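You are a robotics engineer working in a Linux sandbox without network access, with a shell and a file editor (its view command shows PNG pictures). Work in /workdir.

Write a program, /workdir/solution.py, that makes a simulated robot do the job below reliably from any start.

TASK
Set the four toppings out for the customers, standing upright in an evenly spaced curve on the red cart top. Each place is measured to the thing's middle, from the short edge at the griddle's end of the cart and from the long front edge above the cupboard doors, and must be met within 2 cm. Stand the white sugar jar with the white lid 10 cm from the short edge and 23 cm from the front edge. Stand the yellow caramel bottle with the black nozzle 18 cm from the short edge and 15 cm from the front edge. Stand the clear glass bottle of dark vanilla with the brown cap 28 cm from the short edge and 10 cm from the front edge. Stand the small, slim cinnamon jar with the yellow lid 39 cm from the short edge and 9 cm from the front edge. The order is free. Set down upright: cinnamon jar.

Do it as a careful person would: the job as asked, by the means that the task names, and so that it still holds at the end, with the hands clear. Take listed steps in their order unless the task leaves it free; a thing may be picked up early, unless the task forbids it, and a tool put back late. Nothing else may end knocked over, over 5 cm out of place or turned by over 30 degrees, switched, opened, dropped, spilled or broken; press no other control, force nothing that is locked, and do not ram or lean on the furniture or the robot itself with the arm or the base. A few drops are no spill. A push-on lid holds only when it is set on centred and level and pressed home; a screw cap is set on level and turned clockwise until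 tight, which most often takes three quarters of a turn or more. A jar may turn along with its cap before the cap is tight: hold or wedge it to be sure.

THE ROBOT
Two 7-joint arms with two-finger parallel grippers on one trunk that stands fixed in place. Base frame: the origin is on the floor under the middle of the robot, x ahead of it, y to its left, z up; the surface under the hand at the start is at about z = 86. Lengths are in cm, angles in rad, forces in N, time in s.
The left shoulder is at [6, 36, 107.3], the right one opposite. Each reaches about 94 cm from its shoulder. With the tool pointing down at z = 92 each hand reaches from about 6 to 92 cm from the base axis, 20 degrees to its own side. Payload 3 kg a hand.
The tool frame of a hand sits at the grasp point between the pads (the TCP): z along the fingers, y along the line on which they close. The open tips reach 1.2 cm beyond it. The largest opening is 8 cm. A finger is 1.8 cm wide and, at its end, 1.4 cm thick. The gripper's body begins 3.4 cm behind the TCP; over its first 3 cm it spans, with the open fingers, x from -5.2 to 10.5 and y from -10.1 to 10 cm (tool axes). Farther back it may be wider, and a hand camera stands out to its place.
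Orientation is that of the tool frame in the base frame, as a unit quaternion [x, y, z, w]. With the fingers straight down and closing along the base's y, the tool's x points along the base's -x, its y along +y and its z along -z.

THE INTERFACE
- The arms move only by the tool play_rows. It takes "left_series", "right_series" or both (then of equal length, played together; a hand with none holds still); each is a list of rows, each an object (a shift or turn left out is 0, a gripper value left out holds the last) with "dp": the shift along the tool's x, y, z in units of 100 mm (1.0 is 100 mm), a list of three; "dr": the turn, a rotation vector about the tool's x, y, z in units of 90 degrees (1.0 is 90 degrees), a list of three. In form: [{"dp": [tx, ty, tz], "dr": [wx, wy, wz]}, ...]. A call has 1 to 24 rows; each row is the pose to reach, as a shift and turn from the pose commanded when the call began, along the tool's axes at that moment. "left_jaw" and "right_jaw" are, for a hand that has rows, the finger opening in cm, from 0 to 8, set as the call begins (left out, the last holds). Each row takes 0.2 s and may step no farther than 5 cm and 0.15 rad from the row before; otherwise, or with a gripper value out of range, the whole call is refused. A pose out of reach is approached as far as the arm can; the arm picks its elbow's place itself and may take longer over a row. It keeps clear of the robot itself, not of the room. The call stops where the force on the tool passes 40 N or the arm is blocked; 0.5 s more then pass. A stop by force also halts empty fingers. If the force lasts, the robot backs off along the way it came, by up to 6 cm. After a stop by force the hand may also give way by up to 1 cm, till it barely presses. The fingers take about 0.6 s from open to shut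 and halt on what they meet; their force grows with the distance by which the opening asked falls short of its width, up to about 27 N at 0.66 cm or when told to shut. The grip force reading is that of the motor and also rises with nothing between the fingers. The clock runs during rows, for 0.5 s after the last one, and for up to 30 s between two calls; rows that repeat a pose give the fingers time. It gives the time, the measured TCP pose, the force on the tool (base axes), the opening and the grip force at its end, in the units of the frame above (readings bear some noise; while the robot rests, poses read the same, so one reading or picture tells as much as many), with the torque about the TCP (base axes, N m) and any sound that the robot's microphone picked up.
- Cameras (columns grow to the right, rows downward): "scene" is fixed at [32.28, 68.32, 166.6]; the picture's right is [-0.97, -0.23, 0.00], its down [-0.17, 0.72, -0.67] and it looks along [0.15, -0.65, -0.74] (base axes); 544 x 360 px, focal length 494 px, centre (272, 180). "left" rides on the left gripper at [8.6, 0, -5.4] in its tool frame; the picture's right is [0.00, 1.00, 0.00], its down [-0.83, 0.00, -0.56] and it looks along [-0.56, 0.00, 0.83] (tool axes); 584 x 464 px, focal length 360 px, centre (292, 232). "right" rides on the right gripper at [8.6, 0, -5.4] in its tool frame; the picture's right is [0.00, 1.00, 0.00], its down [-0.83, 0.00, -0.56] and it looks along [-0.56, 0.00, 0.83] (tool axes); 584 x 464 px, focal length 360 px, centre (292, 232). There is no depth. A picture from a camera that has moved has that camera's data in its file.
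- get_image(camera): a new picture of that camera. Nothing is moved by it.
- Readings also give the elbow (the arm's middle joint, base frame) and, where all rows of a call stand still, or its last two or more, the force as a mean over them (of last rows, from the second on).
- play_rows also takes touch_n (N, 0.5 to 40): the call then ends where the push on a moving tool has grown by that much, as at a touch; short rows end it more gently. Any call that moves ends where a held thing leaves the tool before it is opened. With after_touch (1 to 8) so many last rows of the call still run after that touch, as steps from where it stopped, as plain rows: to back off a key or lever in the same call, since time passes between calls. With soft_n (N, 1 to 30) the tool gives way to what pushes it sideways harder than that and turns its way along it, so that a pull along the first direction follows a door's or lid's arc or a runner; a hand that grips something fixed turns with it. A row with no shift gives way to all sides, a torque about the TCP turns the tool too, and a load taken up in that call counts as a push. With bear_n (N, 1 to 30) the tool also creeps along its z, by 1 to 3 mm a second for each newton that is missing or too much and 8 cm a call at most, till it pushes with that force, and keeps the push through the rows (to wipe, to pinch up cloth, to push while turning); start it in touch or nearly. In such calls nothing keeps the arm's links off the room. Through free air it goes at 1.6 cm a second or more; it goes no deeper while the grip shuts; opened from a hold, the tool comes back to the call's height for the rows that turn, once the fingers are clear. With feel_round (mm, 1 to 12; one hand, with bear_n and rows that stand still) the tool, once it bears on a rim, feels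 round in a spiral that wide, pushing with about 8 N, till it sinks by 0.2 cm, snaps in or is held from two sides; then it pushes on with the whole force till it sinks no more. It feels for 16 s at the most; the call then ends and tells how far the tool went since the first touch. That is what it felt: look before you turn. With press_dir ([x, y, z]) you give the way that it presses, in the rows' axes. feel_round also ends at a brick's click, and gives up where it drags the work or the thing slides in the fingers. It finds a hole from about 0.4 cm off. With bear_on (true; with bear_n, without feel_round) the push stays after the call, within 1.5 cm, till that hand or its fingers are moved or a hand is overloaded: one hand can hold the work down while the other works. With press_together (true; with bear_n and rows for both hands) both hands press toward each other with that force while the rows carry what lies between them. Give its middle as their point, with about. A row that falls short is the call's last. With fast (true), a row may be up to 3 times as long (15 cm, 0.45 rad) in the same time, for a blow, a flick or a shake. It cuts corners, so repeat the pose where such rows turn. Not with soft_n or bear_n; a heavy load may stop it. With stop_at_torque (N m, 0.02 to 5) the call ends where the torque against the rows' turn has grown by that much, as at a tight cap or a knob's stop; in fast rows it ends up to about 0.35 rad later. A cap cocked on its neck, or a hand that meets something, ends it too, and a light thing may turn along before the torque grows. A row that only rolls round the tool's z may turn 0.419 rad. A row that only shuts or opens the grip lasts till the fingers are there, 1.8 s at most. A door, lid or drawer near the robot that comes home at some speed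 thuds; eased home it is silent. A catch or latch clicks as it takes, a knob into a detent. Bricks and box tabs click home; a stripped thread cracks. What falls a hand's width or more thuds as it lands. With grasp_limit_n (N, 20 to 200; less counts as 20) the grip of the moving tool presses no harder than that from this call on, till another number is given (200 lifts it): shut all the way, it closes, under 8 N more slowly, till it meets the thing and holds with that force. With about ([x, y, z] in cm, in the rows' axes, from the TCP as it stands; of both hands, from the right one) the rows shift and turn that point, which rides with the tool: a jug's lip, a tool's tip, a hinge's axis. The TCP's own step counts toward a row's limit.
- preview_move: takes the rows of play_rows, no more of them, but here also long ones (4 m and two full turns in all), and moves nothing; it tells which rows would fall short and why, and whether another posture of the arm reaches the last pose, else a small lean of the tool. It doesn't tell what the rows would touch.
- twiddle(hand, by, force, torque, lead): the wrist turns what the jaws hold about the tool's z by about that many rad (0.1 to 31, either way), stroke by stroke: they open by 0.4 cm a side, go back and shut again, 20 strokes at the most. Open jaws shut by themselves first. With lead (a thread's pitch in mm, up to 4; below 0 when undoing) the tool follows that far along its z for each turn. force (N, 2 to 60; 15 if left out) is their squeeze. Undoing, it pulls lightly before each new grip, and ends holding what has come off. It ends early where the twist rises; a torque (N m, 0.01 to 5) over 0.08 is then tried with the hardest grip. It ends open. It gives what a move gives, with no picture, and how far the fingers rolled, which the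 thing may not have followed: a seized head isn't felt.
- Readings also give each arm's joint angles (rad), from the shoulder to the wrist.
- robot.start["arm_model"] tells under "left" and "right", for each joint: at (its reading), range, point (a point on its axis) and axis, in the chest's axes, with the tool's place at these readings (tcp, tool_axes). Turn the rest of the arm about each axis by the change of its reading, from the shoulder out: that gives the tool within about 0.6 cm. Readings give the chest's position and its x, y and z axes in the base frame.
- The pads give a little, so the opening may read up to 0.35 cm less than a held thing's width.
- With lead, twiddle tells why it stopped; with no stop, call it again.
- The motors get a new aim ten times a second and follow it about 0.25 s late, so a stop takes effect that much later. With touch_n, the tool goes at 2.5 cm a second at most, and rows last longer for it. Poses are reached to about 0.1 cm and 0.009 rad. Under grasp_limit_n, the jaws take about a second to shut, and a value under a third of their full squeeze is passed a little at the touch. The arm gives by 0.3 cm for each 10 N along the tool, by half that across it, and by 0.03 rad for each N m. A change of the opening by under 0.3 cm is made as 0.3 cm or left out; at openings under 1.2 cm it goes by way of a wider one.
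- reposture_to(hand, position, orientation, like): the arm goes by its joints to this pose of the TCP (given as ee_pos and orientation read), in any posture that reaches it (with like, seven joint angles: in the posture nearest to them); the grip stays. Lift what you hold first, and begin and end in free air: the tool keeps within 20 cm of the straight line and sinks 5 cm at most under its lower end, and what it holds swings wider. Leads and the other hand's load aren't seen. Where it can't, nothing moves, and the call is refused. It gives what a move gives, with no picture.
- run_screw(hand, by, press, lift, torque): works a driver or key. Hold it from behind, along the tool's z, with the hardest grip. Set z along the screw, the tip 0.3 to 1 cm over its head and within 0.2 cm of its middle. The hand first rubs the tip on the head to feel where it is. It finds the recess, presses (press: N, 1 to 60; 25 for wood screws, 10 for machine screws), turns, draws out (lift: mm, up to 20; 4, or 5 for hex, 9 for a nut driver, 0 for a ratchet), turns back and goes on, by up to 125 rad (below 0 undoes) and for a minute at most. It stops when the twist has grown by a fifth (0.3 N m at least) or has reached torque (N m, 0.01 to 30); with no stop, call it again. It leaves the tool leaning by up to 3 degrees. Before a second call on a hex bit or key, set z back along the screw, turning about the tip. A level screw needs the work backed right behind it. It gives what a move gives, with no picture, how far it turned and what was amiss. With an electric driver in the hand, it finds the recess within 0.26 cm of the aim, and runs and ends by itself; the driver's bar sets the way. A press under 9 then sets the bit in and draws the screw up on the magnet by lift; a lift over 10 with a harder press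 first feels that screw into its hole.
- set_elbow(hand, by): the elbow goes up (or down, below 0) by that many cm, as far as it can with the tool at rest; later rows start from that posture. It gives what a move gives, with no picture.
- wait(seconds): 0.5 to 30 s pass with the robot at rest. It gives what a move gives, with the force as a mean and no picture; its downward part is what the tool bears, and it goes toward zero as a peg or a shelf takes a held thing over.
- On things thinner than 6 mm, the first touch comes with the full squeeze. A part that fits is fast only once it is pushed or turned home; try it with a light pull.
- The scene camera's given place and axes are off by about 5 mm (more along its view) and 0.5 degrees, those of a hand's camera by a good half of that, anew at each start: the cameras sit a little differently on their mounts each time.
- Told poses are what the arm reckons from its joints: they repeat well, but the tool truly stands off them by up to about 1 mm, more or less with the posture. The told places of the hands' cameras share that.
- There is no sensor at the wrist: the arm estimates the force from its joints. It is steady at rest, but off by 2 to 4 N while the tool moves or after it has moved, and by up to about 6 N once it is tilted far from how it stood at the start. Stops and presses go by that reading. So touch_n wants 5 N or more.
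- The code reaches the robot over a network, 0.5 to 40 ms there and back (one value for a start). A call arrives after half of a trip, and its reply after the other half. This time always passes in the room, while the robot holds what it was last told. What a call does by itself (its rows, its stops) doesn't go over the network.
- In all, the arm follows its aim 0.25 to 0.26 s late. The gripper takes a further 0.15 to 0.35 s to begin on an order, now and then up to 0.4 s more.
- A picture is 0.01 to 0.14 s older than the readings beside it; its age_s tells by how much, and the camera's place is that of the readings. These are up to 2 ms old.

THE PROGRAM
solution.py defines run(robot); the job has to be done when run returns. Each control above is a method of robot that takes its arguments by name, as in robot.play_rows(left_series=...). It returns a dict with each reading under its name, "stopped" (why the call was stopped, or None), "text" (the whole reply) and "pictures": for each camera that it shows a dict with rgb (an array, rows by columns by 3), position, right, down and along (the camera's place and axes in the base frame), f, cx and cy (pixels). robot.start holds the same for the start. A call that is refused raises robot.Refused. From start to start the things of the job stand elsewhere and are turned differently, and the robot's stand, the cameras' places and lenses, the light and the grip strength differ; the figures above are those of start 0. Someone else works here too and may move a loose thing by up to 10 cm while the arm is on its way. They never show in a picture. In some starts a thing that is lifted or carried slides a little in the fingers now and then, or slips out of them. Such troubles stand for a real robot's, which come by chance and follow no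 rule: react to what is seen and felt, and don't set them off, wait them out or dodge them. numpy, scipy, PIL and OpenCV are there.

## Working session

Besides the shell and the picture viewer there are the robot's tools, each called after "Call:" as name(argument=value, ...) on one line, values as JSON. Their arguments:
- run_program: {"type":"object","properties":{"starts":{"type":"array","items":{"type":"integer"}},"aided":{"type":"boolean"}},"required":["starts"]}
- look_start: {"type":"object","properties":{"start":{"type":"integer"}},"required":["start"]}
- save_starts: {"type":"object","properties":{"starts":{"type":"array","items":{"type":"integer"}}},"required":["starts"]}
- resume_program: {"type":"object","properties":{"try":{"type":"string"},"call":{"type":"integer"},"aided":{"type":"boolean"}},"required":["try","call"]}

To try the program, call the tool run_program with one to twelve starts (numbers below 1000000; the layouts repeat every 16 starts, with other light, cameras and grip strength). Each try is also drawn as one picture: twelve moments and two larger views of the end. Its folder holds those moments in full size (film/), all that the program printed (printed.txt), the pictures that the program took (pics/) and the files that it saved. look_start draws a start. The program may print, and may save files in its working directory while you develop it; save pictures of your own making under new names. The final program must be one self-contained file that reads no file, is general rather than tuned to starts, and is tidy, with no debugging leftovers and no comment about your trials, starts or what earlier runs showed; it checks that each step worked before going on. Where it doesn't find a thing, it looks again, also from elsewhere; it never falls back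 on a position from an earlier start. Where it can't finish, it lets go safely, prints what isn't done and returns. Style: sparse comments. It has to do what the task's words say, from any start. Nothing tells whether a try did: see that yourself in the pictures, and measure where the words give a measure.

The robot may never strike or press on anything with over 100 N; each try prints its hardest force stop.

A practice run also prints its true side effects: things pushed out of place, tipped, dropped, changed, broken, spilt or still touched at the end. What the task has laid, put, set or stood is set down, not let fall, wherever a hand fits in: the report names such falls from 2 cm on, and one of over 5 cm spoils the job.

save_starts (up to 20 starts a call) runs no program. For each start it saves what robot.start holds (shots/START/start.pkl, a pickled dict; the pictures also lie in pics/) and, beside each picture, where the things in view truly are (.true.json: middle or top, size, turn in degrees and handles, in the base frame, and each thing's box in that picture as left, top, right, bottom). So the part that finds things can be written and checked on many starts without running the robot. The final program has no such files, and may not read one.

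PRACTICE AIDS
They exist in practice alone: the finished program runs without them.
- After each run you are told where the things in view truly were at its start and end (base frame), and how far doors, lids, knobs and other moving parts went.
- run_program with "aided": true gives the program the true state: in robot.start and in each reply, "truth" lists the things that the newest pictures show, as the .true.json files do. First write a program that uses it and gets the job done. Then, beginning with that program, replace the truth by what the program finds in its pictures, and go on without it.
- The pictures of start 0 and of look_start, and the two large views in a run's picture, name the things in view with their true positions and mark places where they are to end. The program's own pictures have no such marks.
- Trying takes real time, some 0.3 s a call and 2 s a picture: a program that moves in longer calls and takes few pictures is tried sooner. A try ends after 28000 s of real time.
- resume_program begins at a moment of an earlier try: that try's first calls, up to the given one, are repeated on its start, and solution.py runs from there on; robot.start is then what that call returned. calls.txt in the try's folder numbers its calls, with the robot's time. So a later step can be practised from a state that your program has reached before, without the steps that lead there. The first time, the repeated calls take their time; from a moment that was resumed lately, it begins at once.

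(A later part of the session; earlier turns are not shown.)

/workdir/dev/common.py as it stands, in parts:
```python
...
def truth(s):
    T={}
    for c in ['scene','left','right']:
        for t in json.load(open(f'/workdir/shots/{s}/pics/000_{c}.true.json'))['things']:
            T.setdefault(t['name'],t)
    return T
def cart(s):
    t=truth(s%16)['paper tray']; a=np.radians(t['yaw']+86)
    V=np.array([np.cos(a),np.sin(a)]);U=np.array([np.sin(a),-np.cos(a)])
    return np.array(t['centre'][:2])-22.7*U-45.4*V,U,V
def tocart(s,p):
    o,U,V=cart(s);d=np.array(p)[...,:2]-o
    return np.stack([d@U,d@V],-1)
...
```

View /workdir/dev/o.png

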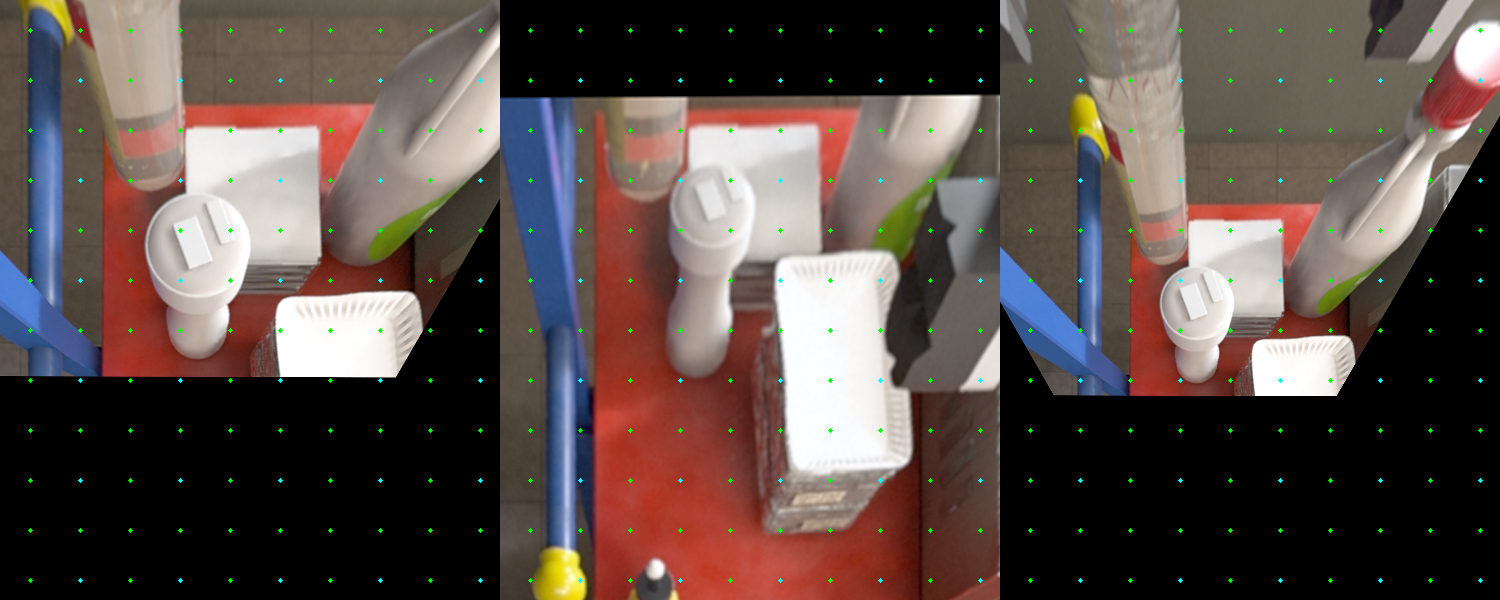

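```bash
cd /workdir
mkdir -p src; cat > build.sh <<'E'
#!/bin/bash
cd /workdir
cat src/[0-9]*.py > solution.py
cp solution.py dev/sol.py
for h in "$@"; do cat dev/hook_$h.py >> solution.py; done
E
chmod +x build.sh
cat > src/1_model.py <<'E'
"""Stand four toppings in a curve on the crepe cart.

All planning is in the cart frame (cm): the origin is the top's corner at the griddle's end,
x runs along the front edge, y along the short edge and z up.
A pose is (x, y, z, yaw, tilt): the fingers lean by tilt from straight down toward the heading yaw.
"""
import itertools
from dataclasses import dataclass

import cv2
import numpy as np
from scipy import ndimage
from scipy.optimize import least_squares
from scipy.spatial.transform import Rotation

TOP_HEIGHT = 86.0
UP = np.array([0.0, 0.0, 1.0])
PLACED_WITHIN = 1.0
TRAVEL_HEIGHT = 25.0
CARRY_HEIGHTS = (3.0, 8.0, 14.5, 19.0)
LOOK_BACK = 13.0
READY_BACK = 5.0
MIN_CLEARANCE = 0.3


@dataclass(eq=False)
class Topping:
    name: str
    goal: tuple
    bands: tuple  # from the foot up: (lower height, upper height, lower radius, upper radius, colour)
    grip_height: float
    grip_width: float
    tilts: tuple  # degrees, best first
    foot: np.ndarray = None
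    axis: np.ndarray = None

    @property
    def radius(self):
        return max(band[2] for band in self.bands)

    @property
    def height(self):
        return self.bands[-1][1]

    @property
    def opening(self):
        return min(8.0, self.grip_width + 3.5)

    @property
    def upright(self):
        return self.axis[2] > 0.9

    @property
    def miss(self):
        return float(np.linalg.norm(self.foot[:2] - self.goal))

    def rods(self):
        return [(self.foot + low * self.axis, self.foot + high * self.axis, max(r0, r1))
                for low, high, r0, r1, _ in self.bands]

    def balls(self):
        """Heights and radii of spheres that fill the topping."""
        heights = np.arange(1.5, self.height, 1.5)
        return heights, np.interp(heights, np.ravel([b[:2] for b in self.bands]),
                                  np.ravel([b[2:4] for b in self.bands]))


def make_toppings():
    return [
        Topping("sugar jar", (10.0, 23.0),
                ((0.0, 4.0, 3.2, 3.2, "white"), (4.0, 7.0, 3.2, 2.4, "white"),
                 (7.0, 11.9, 2.4, 2.6, "white"), (11.9, 14.6, 3.35, 3.35, "white")),
                13.2, 6.7, (0, 10, 20, 30, -15, -30)),
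        # The nozzle has to pass beside the gripper's body, so this bottle is only held aslant.
        Topping("caramel bottle", (18.0, 15.0),
                ((0.0, 7.3, 2.45, 2.45, "yellow"), (7.3, 11.6, 2.35, 1.55, "yellow"),
                 (11.6, 12.7, 1.65, 1.65, "dark"), (12.7, 15.7, 0.55, 0.3, "dark"),
                 (15.7, 16.8, 0.55, 0.55, "white")),
                11.9, 3.3, (-45, 48, -55, 58)),
        Topping("vanilla bottle", (28.0, 10.0),
                ((0.0, 6.0, 2.5, 2.5, "filled"), (6.0, 9.5, 2.5, 2.45, "clear"),
                 (9.5, 14.1, 2.45, 1.3, "clear"), (14.1, 15.7, 1.45, 1.45, "dark")),
                14.7, 2.9, (0, 15, -15, 30, -30, 45)),
        Topping("cinnamon jar", (39.0, 9.0),
                ((0.0, 7.0, 2.15, 2.15, "filled"), (7.0, 8.5, 2.15, 1.8, "clear"),
                 (8.5, 10.3, 1.95, 1.95, "yellow")),
                9.1, 3.9, (0, 15, -15, 30, -30)),
    ]


# The cart's fittings and cooking equipment: boxes as (low corner, high corner), rods as (end, end, radius).
EQUIPMENT_BOXES = {
    "griddle": ((35.0, 26.8, 0.0), (78.2, 70.2, 13.8)),
    "griddle controls": ((52.5, 24.3, 4.0), (72.0, 27.0, 10.5)),
    "paper trays": ((17.2, 36.0, 0.0), (28.2, 54.8, 12.6)),
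    "napkins": ((10.3, 61.6, 0.0), (24.2, 75.5, 4.5)),
}
EQUIPMENT_RODS = {
    "post": ((-1.9, 53.5, -10.0), (-1.9, 58.0, 100.0), 2.3),
    "rail": ((-1.8, 28.5, 7.3), (-1.8, 82.0, 7.3), 1.6),
    "rail knob": ((-1.8, 26.0, 7.5), (-1.8, 32.0, 7.5), 2.6),
    "hot plate": ((56.5, 48.6, 13.0), (56.5, 48.6, 16.4), 20.5),
    "ladle": ((65.5, 19.0, 17.3), (44.0, 45.0, 19.0), 2.8),
    "batter pot": ((93.0, 44.0, 0.0), (93.0, 44.0, 22.0), 15.0),
    "syrup jug": ((29.7, 68.5, 0.0), (29.7, 68.5, 20.5), 5.2),
    "oil bottle": ((6.3, 76.0, 0.0), (6.3, 76.0, 28.0), 4.4),
}


class Retry(Exception):
    """A step did not work; look again and plan anew."""


def unit(v):
    return v / np.maximum(np.linalg.norm(v, axis=-1, keepdims=True), 1e-9)


def wrap(angle):
    return (angle + np.pi) % (2 * np.pi) - np.pi


def tool_axes(pose):
    """The tool's x, y and z as the rows of a matrix."""
    c, s = np.cos(pose[..., 3]), np.sin(pose[..., 3])
    ct, st = np.cos(pose[..., 4]), np.sin(pose[..., 4])
    rows = [-c * ct, -s * ct, -st, -s, c, 0 * c, c * st, s * st, -ct]
    return np.stack(rows, -1).reshape(pose.shape[:-1] + (3, 3))


def shifted(pose, by):
    moved = np.array(pose, float)
    moved[..., :3] += by
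    return moved


def backed(pose, distance):
    return shifted(pose, -distance * tool_axes(pose)[..., 2, :])


def raised(pose, height=TRAVEL_HEIGHT):
    return shifted(pose, np.maximum(height - pose[..., 2:3], 0) * UP)


def densify(corners, step, turn):
    """Poses along a polyline of poses (or of batches of them), without the first."""
    corners = np.broadcast_arrays(*corners)
    poses = []
    for a, b in zip(corners, corners[1:]):
        span = max(np.linalg.norm((b - a)[..., :3], axis=-1).max() / step,
                   np.linalg.norm((b - a)[..., 3:], axis=-1).max() / turn)
        count = max(1, int(np.ceil(span)))
        poses += [a + (b - a) * k / count for k in range(1, count + 1)]
    return np.array(poses)


class Frame:
    """Takes base coordinates to cart coordinates."""

    def __init__(self):
        self.origin = TOP_HEIGHT * UP
        self.yaw = 0.0

    def vector(self, v):
        return np.asarray(v, float) @ Rotation.from_euler("z", self.yaw).as_matrix()

    def point(self, p):
        return self.vector(np.asarray(p, float) - self.origin)

    def move(self, x, y, yaw):
        self.origin = self.origin + Rotation.from_euler("z", self.yaw).apply([x, y, 0.0])
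        self.yaw = wrap(self.yaw + yaw)


def distance_to(points, rods):
    """Distance from each point to the nearest of the equipment and the given rods."""
    x, y, z = np.ascontiguousarray(np.moveaxis(points, -1, 0), np.float32)
    nearest = np.full(x.shape, np.inf, np.float32)
    for low, high in EQUIPMENT_BOXES.values():
        gaps = [np.maximum(np.maximum(a - c, c - b), 0) for a, b, c in zip(low, high, (x, y, z))]
        nearest = np.minimum(nearest, sum(gap * gap for gap in gaps))
    for a, b, radius in [*EQUIPMENT_RODS.values(), *rods]:
        a, b = np.float32(a), np.float32(b)
        way, middle = unit(b - a), (a + b) / 2
        dx, dy, dz = x - middle[0], y - middle[1], z - middle[2]
        along = dx * way[0] + dy * way[1] + dz * way[2]
        across = np.sqrt(np.maximum(dx * dx + dy * dy + dz * dz - along * along, 0))
        nearest = np.minimum(nearest, np.maximum(np.abs(along) - np.linalg.norm(b - a) / 2, 0) ** 2
                             + np.maximum(across - float(radius), 0) ** 2)
    return np.sqrt(nearest)


def crowding(clearance):
    """Cost of passing something at this clearance."""
    return np.where(clearance < MIN_CLEARANCE, np.inf, 12 * np.exp(-np.maximum(clearance, 0) / 1.1))


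E
cat > src/3_arm.py <<'E'
def hand_balls(opening):
    """Spheres (x, y, z, radius) in the tool frame that fill the fingers, body, cameras and wrist."""
    balls = [(-3.9, 0, -5.7, 2.0), (-3.9, 0, -7.3, 2.0), (9.7, 0, -6.6, 2.4), (6.0, 0, -8.0, 1.5)]
    balls += [(0, 0, z, 4.8) for z in (-13.5, -17, -21, -25)]
    balls += [(0, y, -5.6, 2.4) for y in np.linspace(-8, 8, 9)]
    balls += [(0, y, -8.5, 3.2) for y in np.linspace(-7.2, 7.2, 5)]
    for side in (-1, 1):
        balls += [(0, side * (opening / 2 + 0.6), 0.2, 1.1), (0, side * (opening / 2 + 1.3), -2.0, 1.4),
                  (0, side * 8.9, -4.7, 1.6), (0, side * 6.2, -13.0, 3.0)]
    return np.array(balls)


def hand_clearance(poses, opening, rods):
    balls = hand_balls(opening)
    centres = poses[..., None, :3] + balls[:, :3] @ tool_axes(poses)
    return (np.minimum(distance_to(centres, rods), centres[..., 2]) - balls[:, 3]).min(-1)


class Arm:
    def __init__(self, robot, name, frame):
        self.robot, self.name, self.frame = robot, name, frame
        self.side = 1 if name == "left" else -1
        self.model = {key: np.array(value, float) for key, value in robot.start["arm_model"][name].items()}
        self.chest = np.array(robot.start["chest position"]), np.array(robot.start["chest axes"])
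        self.base_yaw = 0.0
        self.reply = robot.start

    def read(self, what):
        return np.array(self.reply[f"{self.name}_{what}"], float)

    @property
    def joints(self):
        return self.read("joint angles")

    @property
    def gap(self):
        return float(self.read("finger_gap"))

    @property
    def axes(self):
        return self.frame.vector(Rotation.from_quat(self.read("orientation")).as_matrix().T)

    @property
    def pose(self):
        x, y, z = self.axes
        near = self.base_yaw - self.frame.yaw
        yaw = near + wrap(np.arctan2(-y[0], y[1]) - near)
        return np.array([*self.frame.point(self.read("ee_pos")), yaw, np.arctan2(-x[2], -z[2])])

    @property
    def shoulder(self):
        return self.frame.point(self.chest[0] + self.model["point"][0] @ self.chest[1])

    def bearing(self, point):
        """The heading from the shoulder to a point, unwrapped about straight ahead."""
        dx, dy = np.asarray(point)[:2] - self.shoulder[:2]
        return wrap(np.arctan2(dy, dx) + self.frame.yaw) - self.frame.yaw

    def forward(self, joints):
        """Joint places, joint axes, TCP and tool axes for a batch of postures."""
        rot = np.tile(self.frame.vector(self.chest[1]).T, (len(joints), 1, 1))
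        shift = self.frame.point(self.chest[0])
        places, spins = [], []
        for point, axis, angle in zip(self.model["point"], unit(self.model["axis"]), (joints - self.model["at"]).T):
            places.append(rot @ point + shift)
            spins.append(rot @ axis)
            rot = rot @ Rotation.from_rotvec(np.outer(angle, axis)).as_matrix()
            shift = places[-1] - rot @ point
        return (np.stack(places, 1), np.stack(spins, 1), rot @ self.model["tcp"] + shift,
                self.model["tool_axes"] @ rot.transpose(0, 2, 1))

    def rods(self):
        """Rough cylinders round the upper arm, the forearm and the hand as they stand."""
        places, _, tcp, axes = (part[0] for part in self.forward(self.joints[None]))
        links = (places[0], places[3], 11.0), (places[3], places[4], 11.0)
        return [(a, b + 6 * unit(b - a), r) for a, b, r in links] + [(tcp + axes[2], tcp - 29 * axes[2], 10.5)]

    def column(self):
        return [(self.shoulder - 35 * UP, self.shoulder, 8.0), (self.shoulder - 8 * UP, self.shoulder + 6 * UP, 11.5)]

    def rehearse(self, paths, opening, rods, joints=None):
        """Follow paths (steps, batch, 5) by least joint motion, as the arm does; give costs and last postures."""
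        joints = np.broadcast_to(self.joints if joints is None else joints, (paths.shape[1], 7)).copy()
        low, high = self.model["range"].T.copy()
        low[3] = 0.6  # short of the stretched elbow
        slack, centres = np.full(len(joints), np.inf), []
        for poses in paths:
            before, wanted = joints, tool_axes(poses)
            for _ in range(3):
                places, spins, tcp, axes = self.forward(joints)
                error = np.hstack([(poses[:, :3] - tcp) / 100, np.cross(axes, wanted).sum(1) / 2])
                jac = np.concatenate([np.cross(spins, tcp[:, None] - places) / 100, spins], 2)
                gram = jac.transpose(0, 2, 1) @ jac + 1e-5 * np.eye(6)
                joints = joints + np.clip(jac @ np.linalg.solve(gram, error[..., None]), -0.5, 0.5)[..., 0]
            lost = (np.abs(error).max(1) > 0.004) | (np.abs(joints - before).max(1) > 0.7)
            slack = np.minimum(slack, np.where(lost, 0, np.minimum(joints - low, high - joints).min(1)))
            wrist, elbow = places[:, 4], places[:, 3]
            inward, back = -self.side * spins[:, 5], self.side * spins[:, 4]
            centres.append([wrist, (wrist + tcp - 21 * axes[:, 2]) / 2, wrist + 7 * inward,
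                            wrist + 6 * inward + 8 * back, wrist + 4 * inward + 15 * back,
                            wrist + 22 * back, wrist + 29 * back, elbow + 5 * spins[:, 3], elbow - 5 * spins[:, 3]])
        centres = np.array(centres)
        links = np.minimum(distance_to(centres, rods), centres[..., 2]).min((0, 1)) - 6.8
        hand = hand_clearance(paths, opening, rods).min(0)
        strain = np.where(slack < 0.08, np.inf, 4 * np.exp(-np.maximum(slack, 0) / 0.15))
        return crowding(links) + crowding(hand) + strain, joints

    def rows(self, poses):
        start, axes = self.pose, self.axes
        turns = Rotation.from_matrix(axes @ tool_axes(poses).transpose(0, 2, 1)).as_rotvec() / (np.pi / 2)
        shifts = (poses[:, :3] - start[:3]) @ axes.T / 10
        return [{"dp": dp.tolist(), "dr": dr.tolist()} for dp, dr in zip(shifts, turns)]

    def reaches(self, corners):
        poses = densify([self.pose, *corners], 100.0, 1.2)[:24]
        try:
            return "fall short" not in self.robot.preview_move(**{f"{self.name}_series": self.rows(poses)})["text"]
        except self.robot.Refused:
            return False

    def play(self, rows, jaw=None, **options):
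        if jaw is not None:
            options[f"{self.name}_jaw"] = float(jaw)
        self.reply = self.robot.play_rows(**{f"{self.name}_series": rows}, **options)
        return self.reply["stopped"]

    def move(self, *corners, step=4.0, turn=0.12, **options):
        """Go through the poses; give the reason if the move was stopped."""
        poses = densify([self.pose, *corners], step, turn)
        for part in np.array_split(poses, -(-len(poses) // 22)):
            stopped = self.play(self.rows(part), **options)
            self.base_yaw = part[len(part) // 2, 3] + self.frame.yaw
            if stopped:
                return stopped
        return None

    def set_jaw(self, opening):
        self.play([{"dp": [0, 0, 0]}] * 5, jaw=opening)


E
cat > src/4_plan.py <<'E'
@dataclass
class Transfer:
    cost: float
    thing: Topping
    arm: Arm
    grasp: np.ndarray
    route: np.ndarray  # lifted, by way of, over the place
    place: np.ndarray


def approach(grasp):
    """The poses that lead down to a grasp: at travel height, looking, ready and gripping."""
    look = backed(grasp, LOOK_BACK)
    return [raised(look), look, backed(grasp, READY_BACK), grasp]


class Planner:
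    def __init__(self, arms, things):
        self.arms, self.things = arms, things

    def others(self, thing):
        return [rod for other in self.things if other is not thing and other.foot is not None for rod in other.rods()]

    def obstacles(self, arm, thing=None):
        rods = self.others(thing)
        for other in self.arms:
            rods += other.column() + ([] if other is arm else other.rods())
        return rods

    def room(self, thing, feet, rods):
        """Clearance round the topping if it stood with its foot at each of these places."""
        heights, radii = thing.balls()
        return (distance_to(feet[..., None, :] + heights[:, None] * UP, rods) - radii).min(-1)

    def grasps(self, arm, thing, spot):
        """Grips of the topping standing at spot, by tilt and yaw, with their costs and postures."""
        tilt, swing = np.meshgrid(np.radians(thing.tilts), np.radians(np.arange(-225, 136, 15)), indexing="ij")
        poses = np.stack(np.broadcast_arrays(*spot[:2], thing.grip_height, arm.bearing(spot) + swing, tilt), -1)
        paths = densify([arm.pose, *approach(poses.reshape(-1, 5))], 4.0, 0.25)
        cost, joints = arm.rehearse(paths, thing.opening, self.obstacles(arm, thing))
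        cost = cost.reshape(tilt.shape) + 0.25 * np.abs(swing) + 0.1 * np.arange(len(tilt))[:, None]
        return poses, cost, joints.reshape(tilt.shape + (7,))

    def carry(self, arm, thing, grasp, place, joints=None):
        """The cheapest way from grasp to place, low over the top where there is room; gives cost and route."""
        rods = self.obstacles(arm, thing)
        aside = np.cross(UP, unit((place - grasp)[:3]))
        ways = list(itertools.product(CARRY_HEIGHTS, (0.15, 0.5, 0.85), (0, -4, 4, -9, 9, -15, 15)))
        routes = np.array([[shifted(pose, height * UP) for pose in
                            (grasp, shifted(grasp + share * (place - grasp), detour * aside), place)]
                           for height, share, detour in ways]).transpose(1, 0, 2)
        paths = densify(routes, 2.0, 0.15)
        feet = paths[..., :3] - thing.grip_height * UP
        # It may stand closer to something than it would be carried, but then must come no closer.
        tight = self.room(thing, grasp[:3] - thing.grip_height * UP, rods)
        cost = crowding(self.room(thing, feet, rods).min(0) + max(0.0, MIN_CLEARANCE + 0.2 - tight))
        overhang = np.maximum(min(3.0, grasp[:2].min()) - feet[..., :2].min((0, 2)), 0)
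        cost = cost + 3 * overhang + [6 * (h > CARRY_HEIGHTS[0]) + 0.1 * h + 0.04 * abs(d) for h, _, d in ways]
        best = np.argsort(cost)[:30]
        cost[best] += crowding(hand_clearance(paths[:, best], thing.grip_width, rods).min(0))
        best = best[np.argsort(cost[best])[:5]]
        whole = densify([grasp, *routes[:, best], *approach(place)[::-1]], 4.0, 0.25)
        cost = cost[best] + 0.5 * arm.rehearse(whole, thing.grip_width, rods, joints)[0]
        return cost.min(), routes[:, best[cost.argmin()]]

    def transfers(self, thing, spot):
        """Ways to move a standing topping to spot, cheapest first."""
        if self.room(thing, np.array([*spot, 0.0]), self.others(thing)) < 1.0:
            return []
        pairs = []
        for arm in self.arms:
            grasps, pick_cost, joints = self.grasps(arm, thing, thing.foot)
            if np.isinf(pick_cost.min()):
                continue
            places, place_cost, _ = self.grasps(arm, thing, spot)
            cost = pick_cost[:, :, None] + place_cost[:, None] + 0.3 * abs(grasps[:, :, None, 3] - places[:, None, :, 3])
            for t, table in enumerate(cost):
                for _ in range(3):
                    i, j = np.unravel_index(table.argmin(), table.shape)
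                    pairs.append((table[i, j], arm, grasps[t, i], places[t, j], joints[t, i]))
                    table[max(i - 1, 0):i + 2, max(j - 1, 0):j + 2] = np.inf
        found = []
        for cost, arm, grasp, place, joints in sorted(pairs, key=lambda pair: pair[0]):
            if np.isinf(cost) or (len(found) >= 3 and cost + 1.5 > min(way.cost for way in found)):
                break
            extra, route = self.carry(arm, thing, grasp, place, joints)
            if np.isfinite(extra):
                found.append(Transfer(cost + extra, thing, arm, grasp, route, place))
        return sorted(found, key=lambda way: way.cost)

    def asides(self, thing):
        """Ways to stand a topping where it hinders neither the other toppings nor their places."""
        spots = np.mgrid[6:62:2.0, 6:34:2.0, 0:1].reshape(3, -1).T
        goals = np.array([other.goal for other in self.things if other is not thing])
        free = np.minimum(self.room(thing, spots, self.others(thing)),
                          np.linalg.norm(spots[:, None, :2] - goals, axis=-1).min(1) - 6)
        worth = np.minimum(free, 7) - 0.05 * np.linalg.norm(spots - thing.foot, axis=1)
        worth[np.linalg.norm(spots - thing.foot, axis=1) < 5] = -np.inf
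        for _ in range(3):
            spot = spots[worth.argmax()]
            ways = self.transfers(thing, spot[:2])
            if ways:
                return ways
            worth[np.linalg.norm(spots - spot, axis=1) < 10] = -np.inf
        return []

    def hindrance(self, thing, waiting):
        """How near the topping stands to another waiting one or to its place."""
        spots = [spot for other in waiting if other is not thing for spot in (other.goal, other.foot[:2])]
        return min((np.linalg.norm(thing.foot[:2] - spot) for spot in spots), default=np.inf)

    def next_transfer(self, waiting):
        """The safest next move: a topping to its place or, where they block each other, one to the side."""
        standing = [thing for thing in waiting if thing.upright]
        ways = [way for thing in standing for way in self.transfers(thing, thing.goal)]
        if min((way.cost for way in ways), default=np.inf) > 10:
            for thing in standing:
                distance = self.hindrance(thing, waiting)
                for way in self.asides(thing) if distance < 11 else []:
                    way.cost += 6 + 0.5 * distance
                    ways.append(way)
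        for way in sorted(ways, key=lambda way: way.cost):
            if way.arm.reaches([*approach(way.grasp), *way.route, *approach(way.place)[::-1]]):
                return way
        return None

    def route(self, arm, pose):
        """Clear corners for the empty hand from where it is to a pose, or None."""
        start = arm.pose
        lifted = raised(start)
        middle = (lifted + pose) / 2
        inward = unit((arm.shoulder - middle[:3]) * (1, 1, 0))
        offsets = np.array([a * inward + b * np.cross(UP, inward) + c * UP
                            for a in (0, 12) for b in (0, -12, 12) for c in (0, 8)])
        vias = shifted(np.tile(middle, (len(offsets), 1)), offsets)
        paths = densify([start, lifted, vias, pose], 4.0, 0.25)
        cost = arm.rehearse(paths, arm.gap, self.obstacles(arm))[0] + 0.03 * np.linalg.norm(offsets, axis=1)
        return [lifted, vias[cost.argmin()], pose] if np.isfinite(cost.min()) else None


E
cat > src/5_job.py <<'E'
CAMERA_PLACE = np.array([8.6, 0.0, -5.4])
CAMERA_LEAN = 0.6
WORK_MIDDLE = np.array([27.0, 24.0, 5.0])


def camera_pose(eye, target, yaw):
    """The pose that puts the hand camera at eye, pitched toward target."""
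    sight = np.asarray(target, float) - eye
    ahead = sight[0] * np.cos(yaw) + sight[1] * np.sin(yaw)
    pose = np.array([*eye, yaw, np.arctan2(ahead, -sight[2]) - CAMERA_LEAN])
    return shifted(pose, -CAMERA_PLACE @ tool_axes(pose))


def rest_pose(arm):
    """Out of the other arm's way, with the camera on the work."""
    eye = arm.frame.point([26.0, 43.0 * arm.side, 136.0])
    sight = WORK_MIDDLE - eye
    return camera_pose(eye, WORK_MIDDLE, wrap(np.arctan2(sight[1], sight[0]) + arm.frame.yaw) - arm.frame.yaw)


E
./build.sh; cat > dev/plantest.py <<'E'
import sys,time
from common import *
import sol
from sol import *
NAMES={'sugar jar':'sugar jar','caramel bottle':'caramel sauce bottle','vanilla bottle':'vanilla bottle','cinnamon jar':'cinnamon jar'}
class Fake:
    class Refused(Exception): pass
    def __init__(s,n): s.start=start(n)
    def preview_move(s,**k): return {'text':'ok'}
def goto(arm,*corners):
    path=densify([arm.pose,*corners],4,0.12)
    c,q=arm.rehearse(path[:,None],8,[])
    _,_,tcp,ax=arm.forward(q);R=Rotation.from_euler('z',arm.frame.yaw)
    arm.reply=dict(arm.reply);n=arm.name
    arm.reply[n+'_joint angles']=q[0];arm.reply[n+'_ee_pos']=R.apply(tcp[0])+arm.frame.origin
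    arm.reply[n+'_orientation']=(R*Rotation.from_matrix(ax[0].T)).as_quat();arm.base_yaw=path[-1,3]+arm.frame.yaw
    return c[0]
def setup(s):
    rb=Fake(s%16);fr=Frame();arms=[Arm(rb,n,fr) for n in ('left','right')]
    for a in arms: goto(a,np.array([36,22*a.side,49,0,-0.3]))
    o,U,V=cart(s);fr.move(*o,np.arctan2(U[1],U[0]))
    things=make_toppings();T=truth(s%16)
    for t in things: t.foot=np.r_[tocart(s,T[NAMES[t.name]]['centre']),0];t.axis=UP
    P=Planner(arms,things)
    for a in arms: goto(a,*P.route(a,rest_pose(a)))
    return arms,things,P
def shove(P,t,rng):
    while True:
        a=rng.uniform(0,7);f=t.foot+rng.uniform(4,10)*np.array([np.cos(a),np.sin(a),0])
        if f[:2].min()>3 and P.room(t,f,P.others(t))>0.5: t.foot=f;return
if __name__=='__main__':
  for s in range(int(sys.argv[1]),int(sys.argv[2])):
    arms,things,P=setup(s);t0=time.time();out=[]
    if s>=16:
        rng=np.random.default_rng(s);t=things[rng.integers(4)];shove(P,t,rng);out.append(f'[{t.name[:3]}@{t.foot[0]:.0f},{t.foot[1]:.0f}]')
    for k in range(8):
        w=[t for t in things if t.miss>1]
        if not w: break
        m=P.next_transfer(w)
        if m is None: out.append('NOPLAN '+str([t.name for t in w]));break
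        goto(m.arm,*approach(m.grasp),*m.route,*approach(m.place)[::-1]);m.thing.foot=np.r_[m.place[:2],0]
        r=P.route(m.arm,rest_pose(m.arm))
        if r is None: out.append('NOHOME');r=[rest_pose(m.arm)]
        goto(m.arm,*r)
        out.append(f"{m.thing.name[:3]}{'' if m.thing.miss<1 else '-ASIDE'} {m.arm.name[0]} c{m.cost:.1f} t{np.degrees(m.grasp[4]):.0f} y{np.degrees(m.grasp[3]):.0f}>{np.degrees(m.place[3]):.0f}"+(f" H{m.route[0,2]-m.grasp[2]:.0f}" if m.route[0,2]-m.grasp[2]>4 else ''))
    print(s,' | '.join(out),f'{time.time()-t0:.0f}s',flush=True)
E
cd dev; export OMP_NUM_THREADS=1 OPENBLAS_NUM_THREADS=1; (python3 plantest.py 0 8 > a.txt 2>&1 & python3 plantest.py 8 16 > b.txt 2>&1; wait); cat a.txt b.txt
```

```text
0 van l c0.7 t0 y32>34 | car l c2.4 t-45 y25>93 | sug l c4.0 t0 y150>94 | cin l c6.1 t0 y-105>-49 4s
1 car l c2.6 t48 y49>22 | van r c4.2 t-30 y33>39 | sug r c5.0 t10 y126>179 | cin r c10.8 t-15 y62>34 4s
2 van r c0.5 t0 y68>79 | car l c3.3 t-45 y45>96 | sug l c6.5 t-30 y-59>77 | cin l c9.8 t0 y80>-46 6s
3 van r c0.4 t0 y67>76 | NOHOME | car r c3.0 t48 y94>25 | sug l c6.3 t10 y124>86 | cin l c12.8 t-15 y-125>-158 4s
4 van l c0.7 t0 y26>35 | car l c3.3 t-45 y8>93 | sug l c6.0 t-30 y-63>76 | cin r c6.5 t-30 y70>51 5s
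5 cin l c0.7 t15 y16>7 | car r c2.0 t48 y77>130 | sug l c6.3 t-30 y-56>86 | van r c7.4 t15 y99>106 6s
6 van r c1.6 t15 y76>77 | car l c2.7 t-45 y158>155 | sug l c6.7 t-30 y-69>-75 | cin l c9.0 t-15 y-138>-155 5s
7 cin r c0.5 t0 y78>80 | car l c2.1 t-45 y-61>-65 | van r c4.1 t30 y95>105 | sug l c6.1 t-30 y-59>81 5s
8 van r c0.8 t15 y50>60 | car l c2.8 t-45 y167>145 | sug l c6.1 t-30 y-59>81 | cin r c10.7 t0 y35>35 5s
9 van r c0.7 t15 y70>72 | car l c2.7 t-45 y-132>-151 | sug l c7.4 t-30 y-59>-21 | cin r c12.3 t0 y60>138 H8 5s
10 van r c1.5 t15 y70>76 | NOHOME | car r c3.1 t48 y93>25 | sug l c6.1 t10 y124>86 | NOHOME | cin l c17.1 t15 y-119>37 H19 4s
11 van l c1.1 t15 y16>13 | car l c2.8 t-45 y148>161 | cin r c5.0 t0 y221>217 | sug l c6.2 t-30 y-59>84 5s
12 van r c0.4 t0 y72>79 | car l c3.7 t-45 y35>96 | sug l c6.5 t-30 y-59>77 | cin r c10.6 t-15 y223>202 6s
13 van r c0.4 t0 y65>76 | car l c2.4 t-45 y172>150 | sug l c6.2 t-30 y-56>86 | cin r c9.2 t-15 y214>201 5s
14 van r c1.9 t0 y75>79 | car r c2.9 t-45 y234>195 | sug l c6.4 t-30 y-59>-73 | cin r c7.2 t-15 y67>37 3s
15 van r c0.9 t15 y64>73 | car l c3.2 t-45 y-104>-145 | sug l c6.7 t-30 y-47>75 | cin l c8.0 t-15 y-121>-151 6s
```

```bash
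cd /workdir; python3 - <<'E'
import re
p='src/1_model.py';s=open(p).read()
s=s.replace("(3.0, 8.0, 14.5, 19.0)","(3.0, 4.5, 8.0, 14.5, 19.0)").replace("(0, 10, 20, 30, -15, -30)","(0, 12, 24, -12, -24)")
open(p,'w').write(s)
p='src/4_plan.py';s=open(p).read()
s=s.replace("[6 * (h > CARRY_HEIGHTS[0]) + 0.1 * h + 0.04 * abs(d) for h, _, d in ways]","[5 * (h > 5) + 0.3 * h + 0.04 * abs(d) for h, _, d in ways]")
a=s.index("    def hindrance");b=s.index("    def route")
s=s[:a]+'''    def next_transfer(self, waiting):
        """The safest next move: a topping to its place or, where they hinder each other, one to the side."""
        def nuisance(thing, spot):
            # Standing near a waiting topping or its place hinders the hand there, most of all at a lower one.
            return sum((14 if thing.height > other.height + 3 else 7)
                       * np.exp(-(np.linalg.norm(np.subtract(spot[:2], near)) / 10) ** 2)
                       for other in waiting if other is not thing for near in (other.goal, other.foot[:2]))

        def price(way):
            extra = 7 * (np.linalg.norm(way.place[:2] - way.thing.goal) > PLACED_WITHIN)
            return way.cost + extra + nuisance(way.thing, way.place) - 0.5 * nuisance(way.thing, way.thing.foot)

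        standing = [thing for thing in waiting if thing.upright]
        ways = [way for thing in standing for way in self.transfers(thing, thing.goal)]
        if min(map(price, ways), default=np.inf) > 7:
            ways += [way for thing in standing if nuisance(thing, thing.foot) > 2 for way in self.asides(thing)]
        for way in sorted(ways, key=price):
            if way.arm.reaches([*approach(way.grasp), *way.route, *approach(way.place)[::-1]]):
                return way
        return None

'''+s[b:]
open(p,'w').write(s)
p='dev/plantest.py';s=open(p).read()
s=s.replace("        goto(m.arm,*approach(m.grasp),*m.route","""        rods=P.obstacles(m.arm,m.thing);pa=densify([m.grasp,*m.route,m.place],1,.1)
        cl=[hand_clearance(densify(approach(m.grasp),1,.1),m.thing.opening,rods).min(),hand_clearance(pa,m.thing.grip_width,rods).min(),hand_clearance(densify(approach(m.place),1,.1),m.thing.opening,rods).min(),P.room(m.thing,pa[:,:3]-m.thing.grip_height*UP,rods).min()]
        goto(m.arm,*approach(m.grasp),*m.route""").replace("c{m.cost:.1f} t","c{m.cost:.0f} {'pcdr'[np.argmin(cl)]}{min(cl):.1f} t").replace(" y{np.degrees(m.grasp[3]):.0f}>{np.degrees(m.place[3]):.0f}","").replace("out.append('NOHOME')","out.append('NOHOME'+str(m.arm.joints.round(2)))")
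open(p,'w').write(s)
E
./build.sh; cd dev; cat > pt.sh <<'E'
export OMP_NUM_THREADS=1 OPENBLAS_NUM_THREADS=1; cd /workdir/dev; m=$((($1+$2)/2)); (python3 plantest.py $1 $m > a.txt 2>&1 & python3 plantest.py $m $2 > b.txt 2>&1; wait); cat a.txt b.txt
E
bash pt.sh 0 16
```

```text
0 van l c1 p5.9 t0 | cin l c6 p2.6 t0 H4 | car l c3 r3.6 t-45 | sug l c5 r1.8 t0 4s
1 cin r c4 c4.5 t-30 | car r c2 p3.9 t-45 | sug r c5 r1.8 t12 | van r c6 r1.6 t-30 4s
2 cin r c3 p3.5 t15 | car r c3 p3.1 t-45 | van r c5 r1.5 t0 | sug l c8 r1.8 t-24 6s
3 van r c1 p12.3 t0 | NOHOME[ 2.32  0.85 -1.57  2.    0.1   0.79  1.19] | car r c4 p2.8 t48 | sug l c7 r1.8 t12 | cin l c13 p1.2 t-15 H4 3s
4 van-ASIDE l c2 c6.2 t30 | cin l c1 c6.7 t15 | car l c2 r3.3 t-45 | sug l c6 r1.8 t12 | van r c7 r1.2 t-30 10s
5 cin l c1 c6.1 t15 | car r c3 p3.5 t48 | sug l c7 r1.8 t12 | van r c8 r1.3 t15 6s
6 cin r c4 p2.4 t30 | van l c2 r2.4 t15 | car l c3 p3.8 t-45 | sug l c8 r1.8 t-24 5s
7 cin r c1 p6.0 t0 | car l c3 p3.2 t-45 | van r c5 c2.8 t30 | sug l c7 r1.8 t12 4s
8 cin r c2 p4.7 t15 | van r c3 r2.5 t15 | NOHOME[ 2.49  0.96 -1.7   2.17  0.24  0.79  1.09] | car r c3 p3.5 t48 | sug l c7 r1.9 t12 4s
9 cin r c1 c6.6 t15 | van r c2 r3.2 t15 | car l c3 p4.2 t-45 | sug l c11 p1.3 t24 5s
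10 cin r c4 r3.3 t30 | van l c2 r3.3 t15 | car l c3 p3.2 t-45 | sug l c6 r1.8 t12 5s
11 cin l c2 p3.5 t0 | car l c3 p3.2 t-45 | van r c3 r3.3 t0 | NOHOME[ 1.21  0.52 -1.15  1.54  0.44  1.81 -0.08] | sug l c6 r1.8 t-24 4s
12 van r c1 p8.7 t0 | cin l c7 p2.2 t0 H4 | car l c4 p2.7 t-45 | sug l c8 r1.8 t-24 6s
13 van r c1 r10.5 t0 | car l c3 p4.0 t-45 | sug l c7 r1.8 t12 | cin l c8 c2.2 t-15 H4 4s
14 cin l c5 r2.7 t30 | car l c2 r3.5 t-45 | van r c8 r0.8 t0 | sug l c8 r1.8 t-24 5s
15 cin r c2 p4.1 t15 | van r c3 r2.8 t15 | car l c4 p3.7 t-45 | sug l c9 r1.8 t12 5s
```

```bash
cd /workdir; python3 - <<'E'
p='src/1_model.py';s=open(p).read()
s=s.replace("9.1, 3.9, (0, 15, -15, 30, -30))","9.2, 3.9, (0, 15, -15, 30, -30, 45, -45))").replace("(0, 15, -15, 30, -30, 45))","(0, 15, -15, 30, -30, 45, -45))")
open(p,'w').write(s)
p='src/4_plan.py';s=open(p).read()
s=s.replace("(0.15, 0.5, 0.85), (0, -4, 4, -9, 9, -15, 15)))","np.linspace(0.1, 0.9, 5), np.linspace(-15, 15, 11)))")
s=s.replace("arm.bearing(spot) + swing, tilt), -1)","yaw, tilt), -1)").replace("        poses = np.stack(np.broadcast_arrays(*spot","        yaw = arm.bearing(spot) + arm.side * swing\n        poses = np.stack(np.broadcast_arrays(*spot")
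s=s.replace("best = np.argsort(cost)[:30]","best = np.argsort(cost.reshape(len(CARRY_HEIGHTS), -1))[:, :10]\n        best = (best + np.arange(0, len(ways), len(ways) // len(best))[:, None]).ravel()")
open(p,'w').write(s)
p='src/5_job.py';s=open(p).read()
a=s.index("def rest_pose")
s=s[:a]+'''def rest_pose(arm):
    """Swung out of the other arm's way, with the camera on the work."""
    bearing = arm.bearing(WORK_MIDDLE) + 0.85 * arm.side
    eye = arm.shoulder + (36 * np.cos(bearing), 36 * np.sin(bearing), 23)
    sight = WORK_MIDDLE - eye
    return camera_pose(eye, WORK_MIDDLE, bearing + wrap(np.arctan2(sight[1], sight[0]) - bearing))


'''
open(p,'w').write(s)
p='dev/plantest.py';s=open(p).read()
s=s.replace("def setup(s):","""def elbow_up(arm):
    q=arm.joints[None];pose=arm.pose
    for k in range(60):
        P,S,tcp,ax=arm.forward(q);J=np.concatenate([np.cross(S,tcp[:,None]-P)/100,S],2)[0]
        n=np.linalg.svd(J.T)[2][-1];g=np.cross(S[0,:3],P[0,3]-P[0,:3])[:,2]@n[:3]
        q=arm.rehearse(pose[None,None],8,[],q+np.clip(g*.03,-.08,.08)*n)[1]
        if abs(g)<.1: break
    arm.reply[arm.name+'_joint angles']=q[0]
def setup(s):""").replace("    for a in arms: goto(a,*P.route(a,rest_pose(a)))","    for a in arms: goto(a,*P.route(a,rest_pose(a)));elbow_up(a)").replace("        goto(m.arm,*r)\n","        goto(m.arm,*r);elbow_up(m.arm)\n")
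open(p,'w').write(s)
E
./build.sh; bash dev/pt.sh 0 32
```

```text
0 van l c1 p5.7 t0 | cin l c5 p2.6 t0 H4 | car l c3 r3.6 t-45 | sug l c5 r1.8 t0 4s
1 cin r c4 c4.5 t-30 | car r c2 p3.9 t-45 | sug r c4 r1.8 t0 | van r c4 r2.8 t-30 5s
2 cin r c3 p3.5 t15 | van r c2 r3.2 t0 | car r c3 p3.2 t-45 | sug l c13 p1.3 t24 6s
3 van r c1 p12.3 t0 | car r c4 p3.2 t-45 | sug l c9 r1.8 t12 | cin l c12 p1.2 t-15 H4 5s
4 van-ASIDE l c2 c4.9 t30 | cin l c1 d5.0 t0 | car l c2 r3.3 t-45 | van r c5 r2.5 t-30 | sug l c6 r1.8 t-24 10s
5 cin l c1 c6.1 t15 | van r c3 r3.3 t15 | car r c3 p4.1 t-45 | sug l c9 r1.8 t12 6s
6 cin r c4 p2.5 t30 | van l c2 r2.4 t15 | car l c3 p3.8 t-45 | sug l c15 p1.0 t24 4s
7 cin r c1 p6.0 t0 | car r c3 p3.0 t48 | sug l c11 r1.8 t12 | NOPLAN ['vanilla bottle'] 4s
8 cin r c2 p4.7 t15 | van r c2 r3.4 t15 | car r c3 p4.0 t-45 | sug l c10 r1.9 t12 6s
9 cin r c1 c6.6 t15 | van r c2 r3.2 t15 | car l c3 p4.2 t-45 | sug l c11 p1.3 t24 4s
10 cin r c4 p3.3 t30 | van l c2 r3.3 t15 | car l c3 p3.2 t-45 | sug l c9 r1.8 t12 5s
11 cin l c2 p3.5 t0 | car r c2 p4.0 t48 | van r c3 r3.3 t0 | sug l c6 r1.8 t-24 6s
12 van r c1 p8.7 t0 | cin r c6 c2.8 t-15 H4 | car r c3 p3.2 t-45 | sug l c13 p1.3 t24 7s
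13 van r c1 r10.5 t0 | car l c3 p4.0 t-45 | cin r c7 c2.5 t-15 H4 | sug l c9 r1.8 t12 4s
14 cin l c5 r2.7 t30 | car l c2 r3.5 t-45 | van r c4 r2.0 t0 | sug l c13 p1.2 t24 6s
15 cin r c2 p4.1 t15 | van r c2 r4.0 t15 | car r c3 p4.3 t-45 | sug l c14 p1.6 t24 5s
16 [van@33,15] | van r c2 r4.5 t0 | cin l c5 p2.6 t0 H4 | car l c3 r3.6 t-45 | sug l c5 r1.8 t0 4s
17 [van@54,13] | cin r c3 c5.5 t-15 | car r c2 p3.9 t-45 | sug r c4 r1.8 t0 | van r c5 p3.7 t-15 5s
18 [cin@21,24] | cin r c2 p5.0 t0 | van r c2 r3.2 t0 | car r c3 p3.2 t-45 | sug l c13 p1.3 t24 6s
19 [van@44,12] | van r c1 p10.9 t0 | car r c4 p3.2 t-45 | sug l c9 r1.8 t12 | cin l c12 p1.2 t-15 H4 7s
20 [cin@21,19] | cin r c5 d2.8 t-30 | van l c2 r3.5 t0 | car l c3 r3.3 t-45 | sug l c6 r1.8 t-24 5s
21 [car@6,26] | cin l c1 c6.1 t15 | car r c3 r2.7 t48 | van r c3 r3.3 t15 | sug l c9 r1.8 t12 4s
22 [cin@24,30] | car r c2 p3.7 t48 | van l c3 r2.4 t15 | cin l c10 p1.6 t-15 H4 | sug l c15 p1.0 t24 6s
23 [sug@10,52] | cin r c1 p6.0 t0 | car r c3 p3.0 t48 | sug l c7 p1.7 t12 | NOPLAN ['vanilla bottle'] 4s
24 [car@16,30] | cin r c4 p2.3 t30 | car l c2 r3.7 t-45 | sug l c11 r1.9 t12 | NOPLAN ['vanilla bottle'] 4s
25 [van@57,11] | cin r c1 p7.3 t15 | van r c2 r3.9 t15 | car l c3 p4.2 t-45 | sug l c11 p1.3 t24 5s
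26 [cin@25,22] | van r c1 r6.8 t15 | cin r c6 c2.3 t0 H4 | car l c3 p3.2 t-45 | sug l c9 r1.8 t12 5s
27 [sug@5,64] | cin l c2 p3.5 t0 | car r c2 p4.0 t48 | van r c3 r3.3 t0 | NOPLAN ['sugar jar'] 4s
28 [van@45,14] | van r c1 p9.2 t0 | cin r c6 c2.8 t-15 H4 | car r c3 p3.2 t-45 | sug l c13 p1.3 t24 6s
29 [cin@21,22] | van r c1 r9.6 t0 | cin r c6 c2.5 t0 H4 | car l c3 p4.0 t-45 | sug l c9 r1.8 t12 5s
30 [sug@7,57] | cin l c5 r2.7 t30 | car l c2 r3.5 t-45 | van r c4 r2.0 t0 | NOPLAN ['sugar jar'] 6s
31 [van@65,14] | cin r c2 p4.1 t15 | car r c3 p4.3 t-45 | van r c12 c1.3 t30 | sug l c14 p1.6 t24 7s
```

```bash
cd /workdir; python3 - <<'E'
p='src/1_model.py';s=open(p).read()
s=s.replace("""    grip_height: float
    grip_width: float
    tilts: tuple  # degrees, best first
""","""    grip_width: float
    grips: list  # (tilt in degrees, height of the TCP), best first
""")
s=s.replace("13.2, 6.7, (0, 12, 24, -12, -24))","6.7, [(0, 13.0), (12, 13.0), (-12, 13.0), (24, 13.2), (-24, 13.2), (-35, 13.7), (35, 13.7), (-45, 14.2)])")
s=s.replace("11.9, 3.3, (-45, 48, -55, 58))","3.3, [(-45, 11.9), (48, 11.9), (-55, 11.7), (58, 11.7)])")
s=s.replace("14.7, 2.9, (0, 15, -15, 30, -30, 45, -45))","2.9, [(tilt, 14.7) for tilt in tilts])")
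s=s.replace("9.2, 3.9, (0, 15, -15, 30, -30, 45, -45))","3.9, [(tilt, 9.2) for tilt in tilts])")
s=s.replace("def make_toppings():\n","def make_toppings():\n    tilts = (0, 15, -15, 30, -30, 45, -45)\n")
open(p,'w').write(s)
p='src/3_arm.py';s=open(p).read()
s=s.replace("links = np.minimum(distance_to(centres, rods), centres[..., 2]).min((0, 1)) - 6.8","""radii = np.array([6.0, 5.5, 6.2, 6.0, 6.0, 6.5, 6.5, 6.8, 6.8])[:, None]
        links = (np.minimum(distance_to(centres, rods), centres[..., 2]) - radii).min((0, 1))""")
open(p,'w').write(s)
p='src/4_plan.py';s=open(p).read()
a=s.index("        tilt, swing = np.meshgrid");b=s.index("    def carry")
s=s[:a]+'''        tilt, height = np.array(thing.grips).T[..., None]
        swing = np.radians(np.arange(-225, 136, 15))
        yaw = arm.bearing(spot) + arm.side * swing
        poses = np.stack(np.broadcast_arrays(*spot[:2], height, yaw, np.radians(tilt)), -1)
        paths = densify([arm.pose, *approach(poses.reshape(-1, 5))], 4.0, 0.25)
        cost, joints = arm.rehearse(paths, thing.opening, self.obstacles(arm, thing))
        cost = cost.reshape(poses.shape[:2]) + 0.25 * np.abs(swing) + 0.15 * np.arange(len(tilt))[:, None]
        return poses, cost, joints.reshape(*poses.shape[:2], 7)

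'''+s[b:]
s=s.replace("thing.grip_height * UP","grasp[2] * UP")
s=s.replace('''    """The poses that lead down to a grasp: at travel height, looking, ready and gripping."""
    look = backed(grasp, LOOK_BACK)
    return [raised(look), look, backed(grasp, READY_BACK), grasp]''','''    """The poses that lead to a grasp: in front of the post, overhead, looking, ready and gripping."""
    look = backed(grasp, LOOK_BACK)
    return [in_front(raised(look)), raised(look), look, backed(grasp, READY_BACK), grasp]''')
s=s.replace("def approach(grasp):",'''def in_front(pose):
    """The pose drawn out to where the hand can turn without meeting the post."""
    return shifted(pose, np.maximum(pose[..., 1:2] - 32.0, 0) * (0.25, -1.0, 0.0))


def approach(grasp):''')
s=s.replace("lifted = raised(start)\n","lifted = in_front(raised(start))\n").replace("densify([start, lifted, vias, pose]","densify([start, raised(start), lifted, vias, pose]").replace("return [lifted, vias","return [raised(start), lifted, vias")
open(p,'w').write(s)
p='dev/plantest.py';s=open(p).read()
s=s.replace("m.thing.grip_height","m.grasp[2]")
open(p,'w').write(s)
E
./build.sh; cd dev; python3 - <<'E'
from plantest import *
np.set_printoptions(precision=1,suppress=True,linewidth=200)
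arms,things,P=setup(7)
for t in things[1],things[3]: t.foot=np.r_[t.goal,0]
a=arms[1];print(a.joints,a.pose)
print(P.grasps(a,things[2],things[2].foot)[1].min(1));print(P.grasps(a,things[2],things[2].goal)[1].min(1))
E
bash pt.sh 0 32 | sed 's/ | cin[^|]*//; s/ | car[^|]*//' | cut -c1-110
```

```text
[-0.2 -0.6  0.   2.1  0.4  1.5 -1.3] [ 40.9 -18.8  42.2   1.9   0.4]
[inf 1.9 2.7 1.1 2.  1.  2.1]
[0.2 0.4 0.6 0.7 0.9 1.1 1.5]
0 van l c1 p5.7 t0| car l c3 r3.6 t-45 | sug l c6 r1.8 t12 5s
1 cin r c4 c4.5 t-30| sug r c4 r1.8 t0 | van r c5 r2.8 t-30 5s
2 cin r c3 p3.5 t15 | van r c2 r3.2 t0| sug l c6 r1.8 t-24 8s
3 van r c1 p12.3 t0| sug l c6 r1.8 t-24
4 van-ASIDE l c3 c4.9 t30| car l c2 r3.3 t-45 | van r c5 r2.5 t-30 | sug l c6 r1.8 t-24 14s
5 cin r c1 c7.0 t0 | van r c3 r3.3 t0| sug l c6 r1.8 t-24 8s
6 cin r c5 p2.5 t30 | van l c2 r2.4 t15| sug l c7 r1.8 t-24 7s
7 cin r c1 p6.0 t0| sug l c6 r1.8 t-24 | NOPLAN ['vanilla bottle'] 7s
8 cin r c2 p4.7 t15 | van r c2 r3.4 t15| sug l c6 r1.9 t-24 8s
9 cin r c2 c6.6 t15 | van r c2 r3.2 t15| sug l c8 r1.8 t-35 8s
10 cin r c5 p3.3 t30 | van l c2 r3.3 t15| sug l c6 r1.8 t-24 9s
11 cin l c2 p3.5 t0| van r c3 r3.3 t0 | sug l c7 r1.8 t-24 7s
12 van r c1 p8.7 t0| car r c3 p3.2 t-45 | sug l c6 r1.8 t-24 9s
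13 van r c1 r10.5 t0| sug l c6 r1.8 t-24
14 cin l c5 r2.7 t30| van r c4 r2.0 t0 | sug l c6 r1.8 t12 6s
15 cin r c2 p4.1 t15 | van r c2 r4.0 t15| sug l c6 r1.8 t-24 7s
16 [van@33,15] | van r c2 r4.5 t0| car l c3 r3.6 t-45 | sug l c6 r1.8 t12 4s
17 [van@54,13]| car r c2 p3.9 t-45 | sug r c4 r1.8 t0 | van r c5 p3.7 t-15 5s
18 [cin@21,24]| van r c2 r3.2 t0| sug l c6 r1.8 t-24 8s
19 [van@44,12] | van r c1 p10.9 t0| sug l c6 r1.8 t-24
20 [cin@21,19]| van l c2 r3.5 t0| sug l c6 r1.8 t-24 9s
21 [car@6,26]| car r c3 r2.7 t48 | van r c3 r3.3 t15 | sug l c6 r1.8 t-24 4s
22 [cin@24,30]| van l c3 r2.4 t15 | sug l c7 r1.8 t-24
23 [sug@10,52]| car r c3 p3.0 t48 | sug l c6 p2.1 t-35 | NOPLAN ['vanilla bottle'] 6s
24 [car@16,30]| van r c2 r3.4 t15| sug l c6 r1.9 t-24 7s
25 [van@57,11]| van r c2 r3.9 t15| sug l c8 r1.8 t-35 7s
26 [cin@25,22] | van r c1 r6.8 t0| car l c3 p3.2 t-45 | sug l c6 r1.8 t-24 10s
27 [sug@5,64]| car r c2 p4.0 t48 | van r c3 r3.3 t0 | NOPLAN ['sugar jar'] 4s
28 [van@45,14] | van r c1 p9.2 t0| car r c3 p3.2 t-45 | sug l c6 r1.8 t-24 8s
29 [cin@21,22] | van r c1 r9.6 t0| car l c3 p4.0 t-45 | sug l c6 r1.8 t-24 8s
30 [sug@7,57]| car l c2 r3.5 t-45 | van r c4 r2.0 t0 | sug l c8 r2.3 t-45 6s
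31 [van@65,14]| car r c3 p4.3 t-45 | sug l c6 r1.8 t-24 | van r c12 c1.3 t30 9s
```

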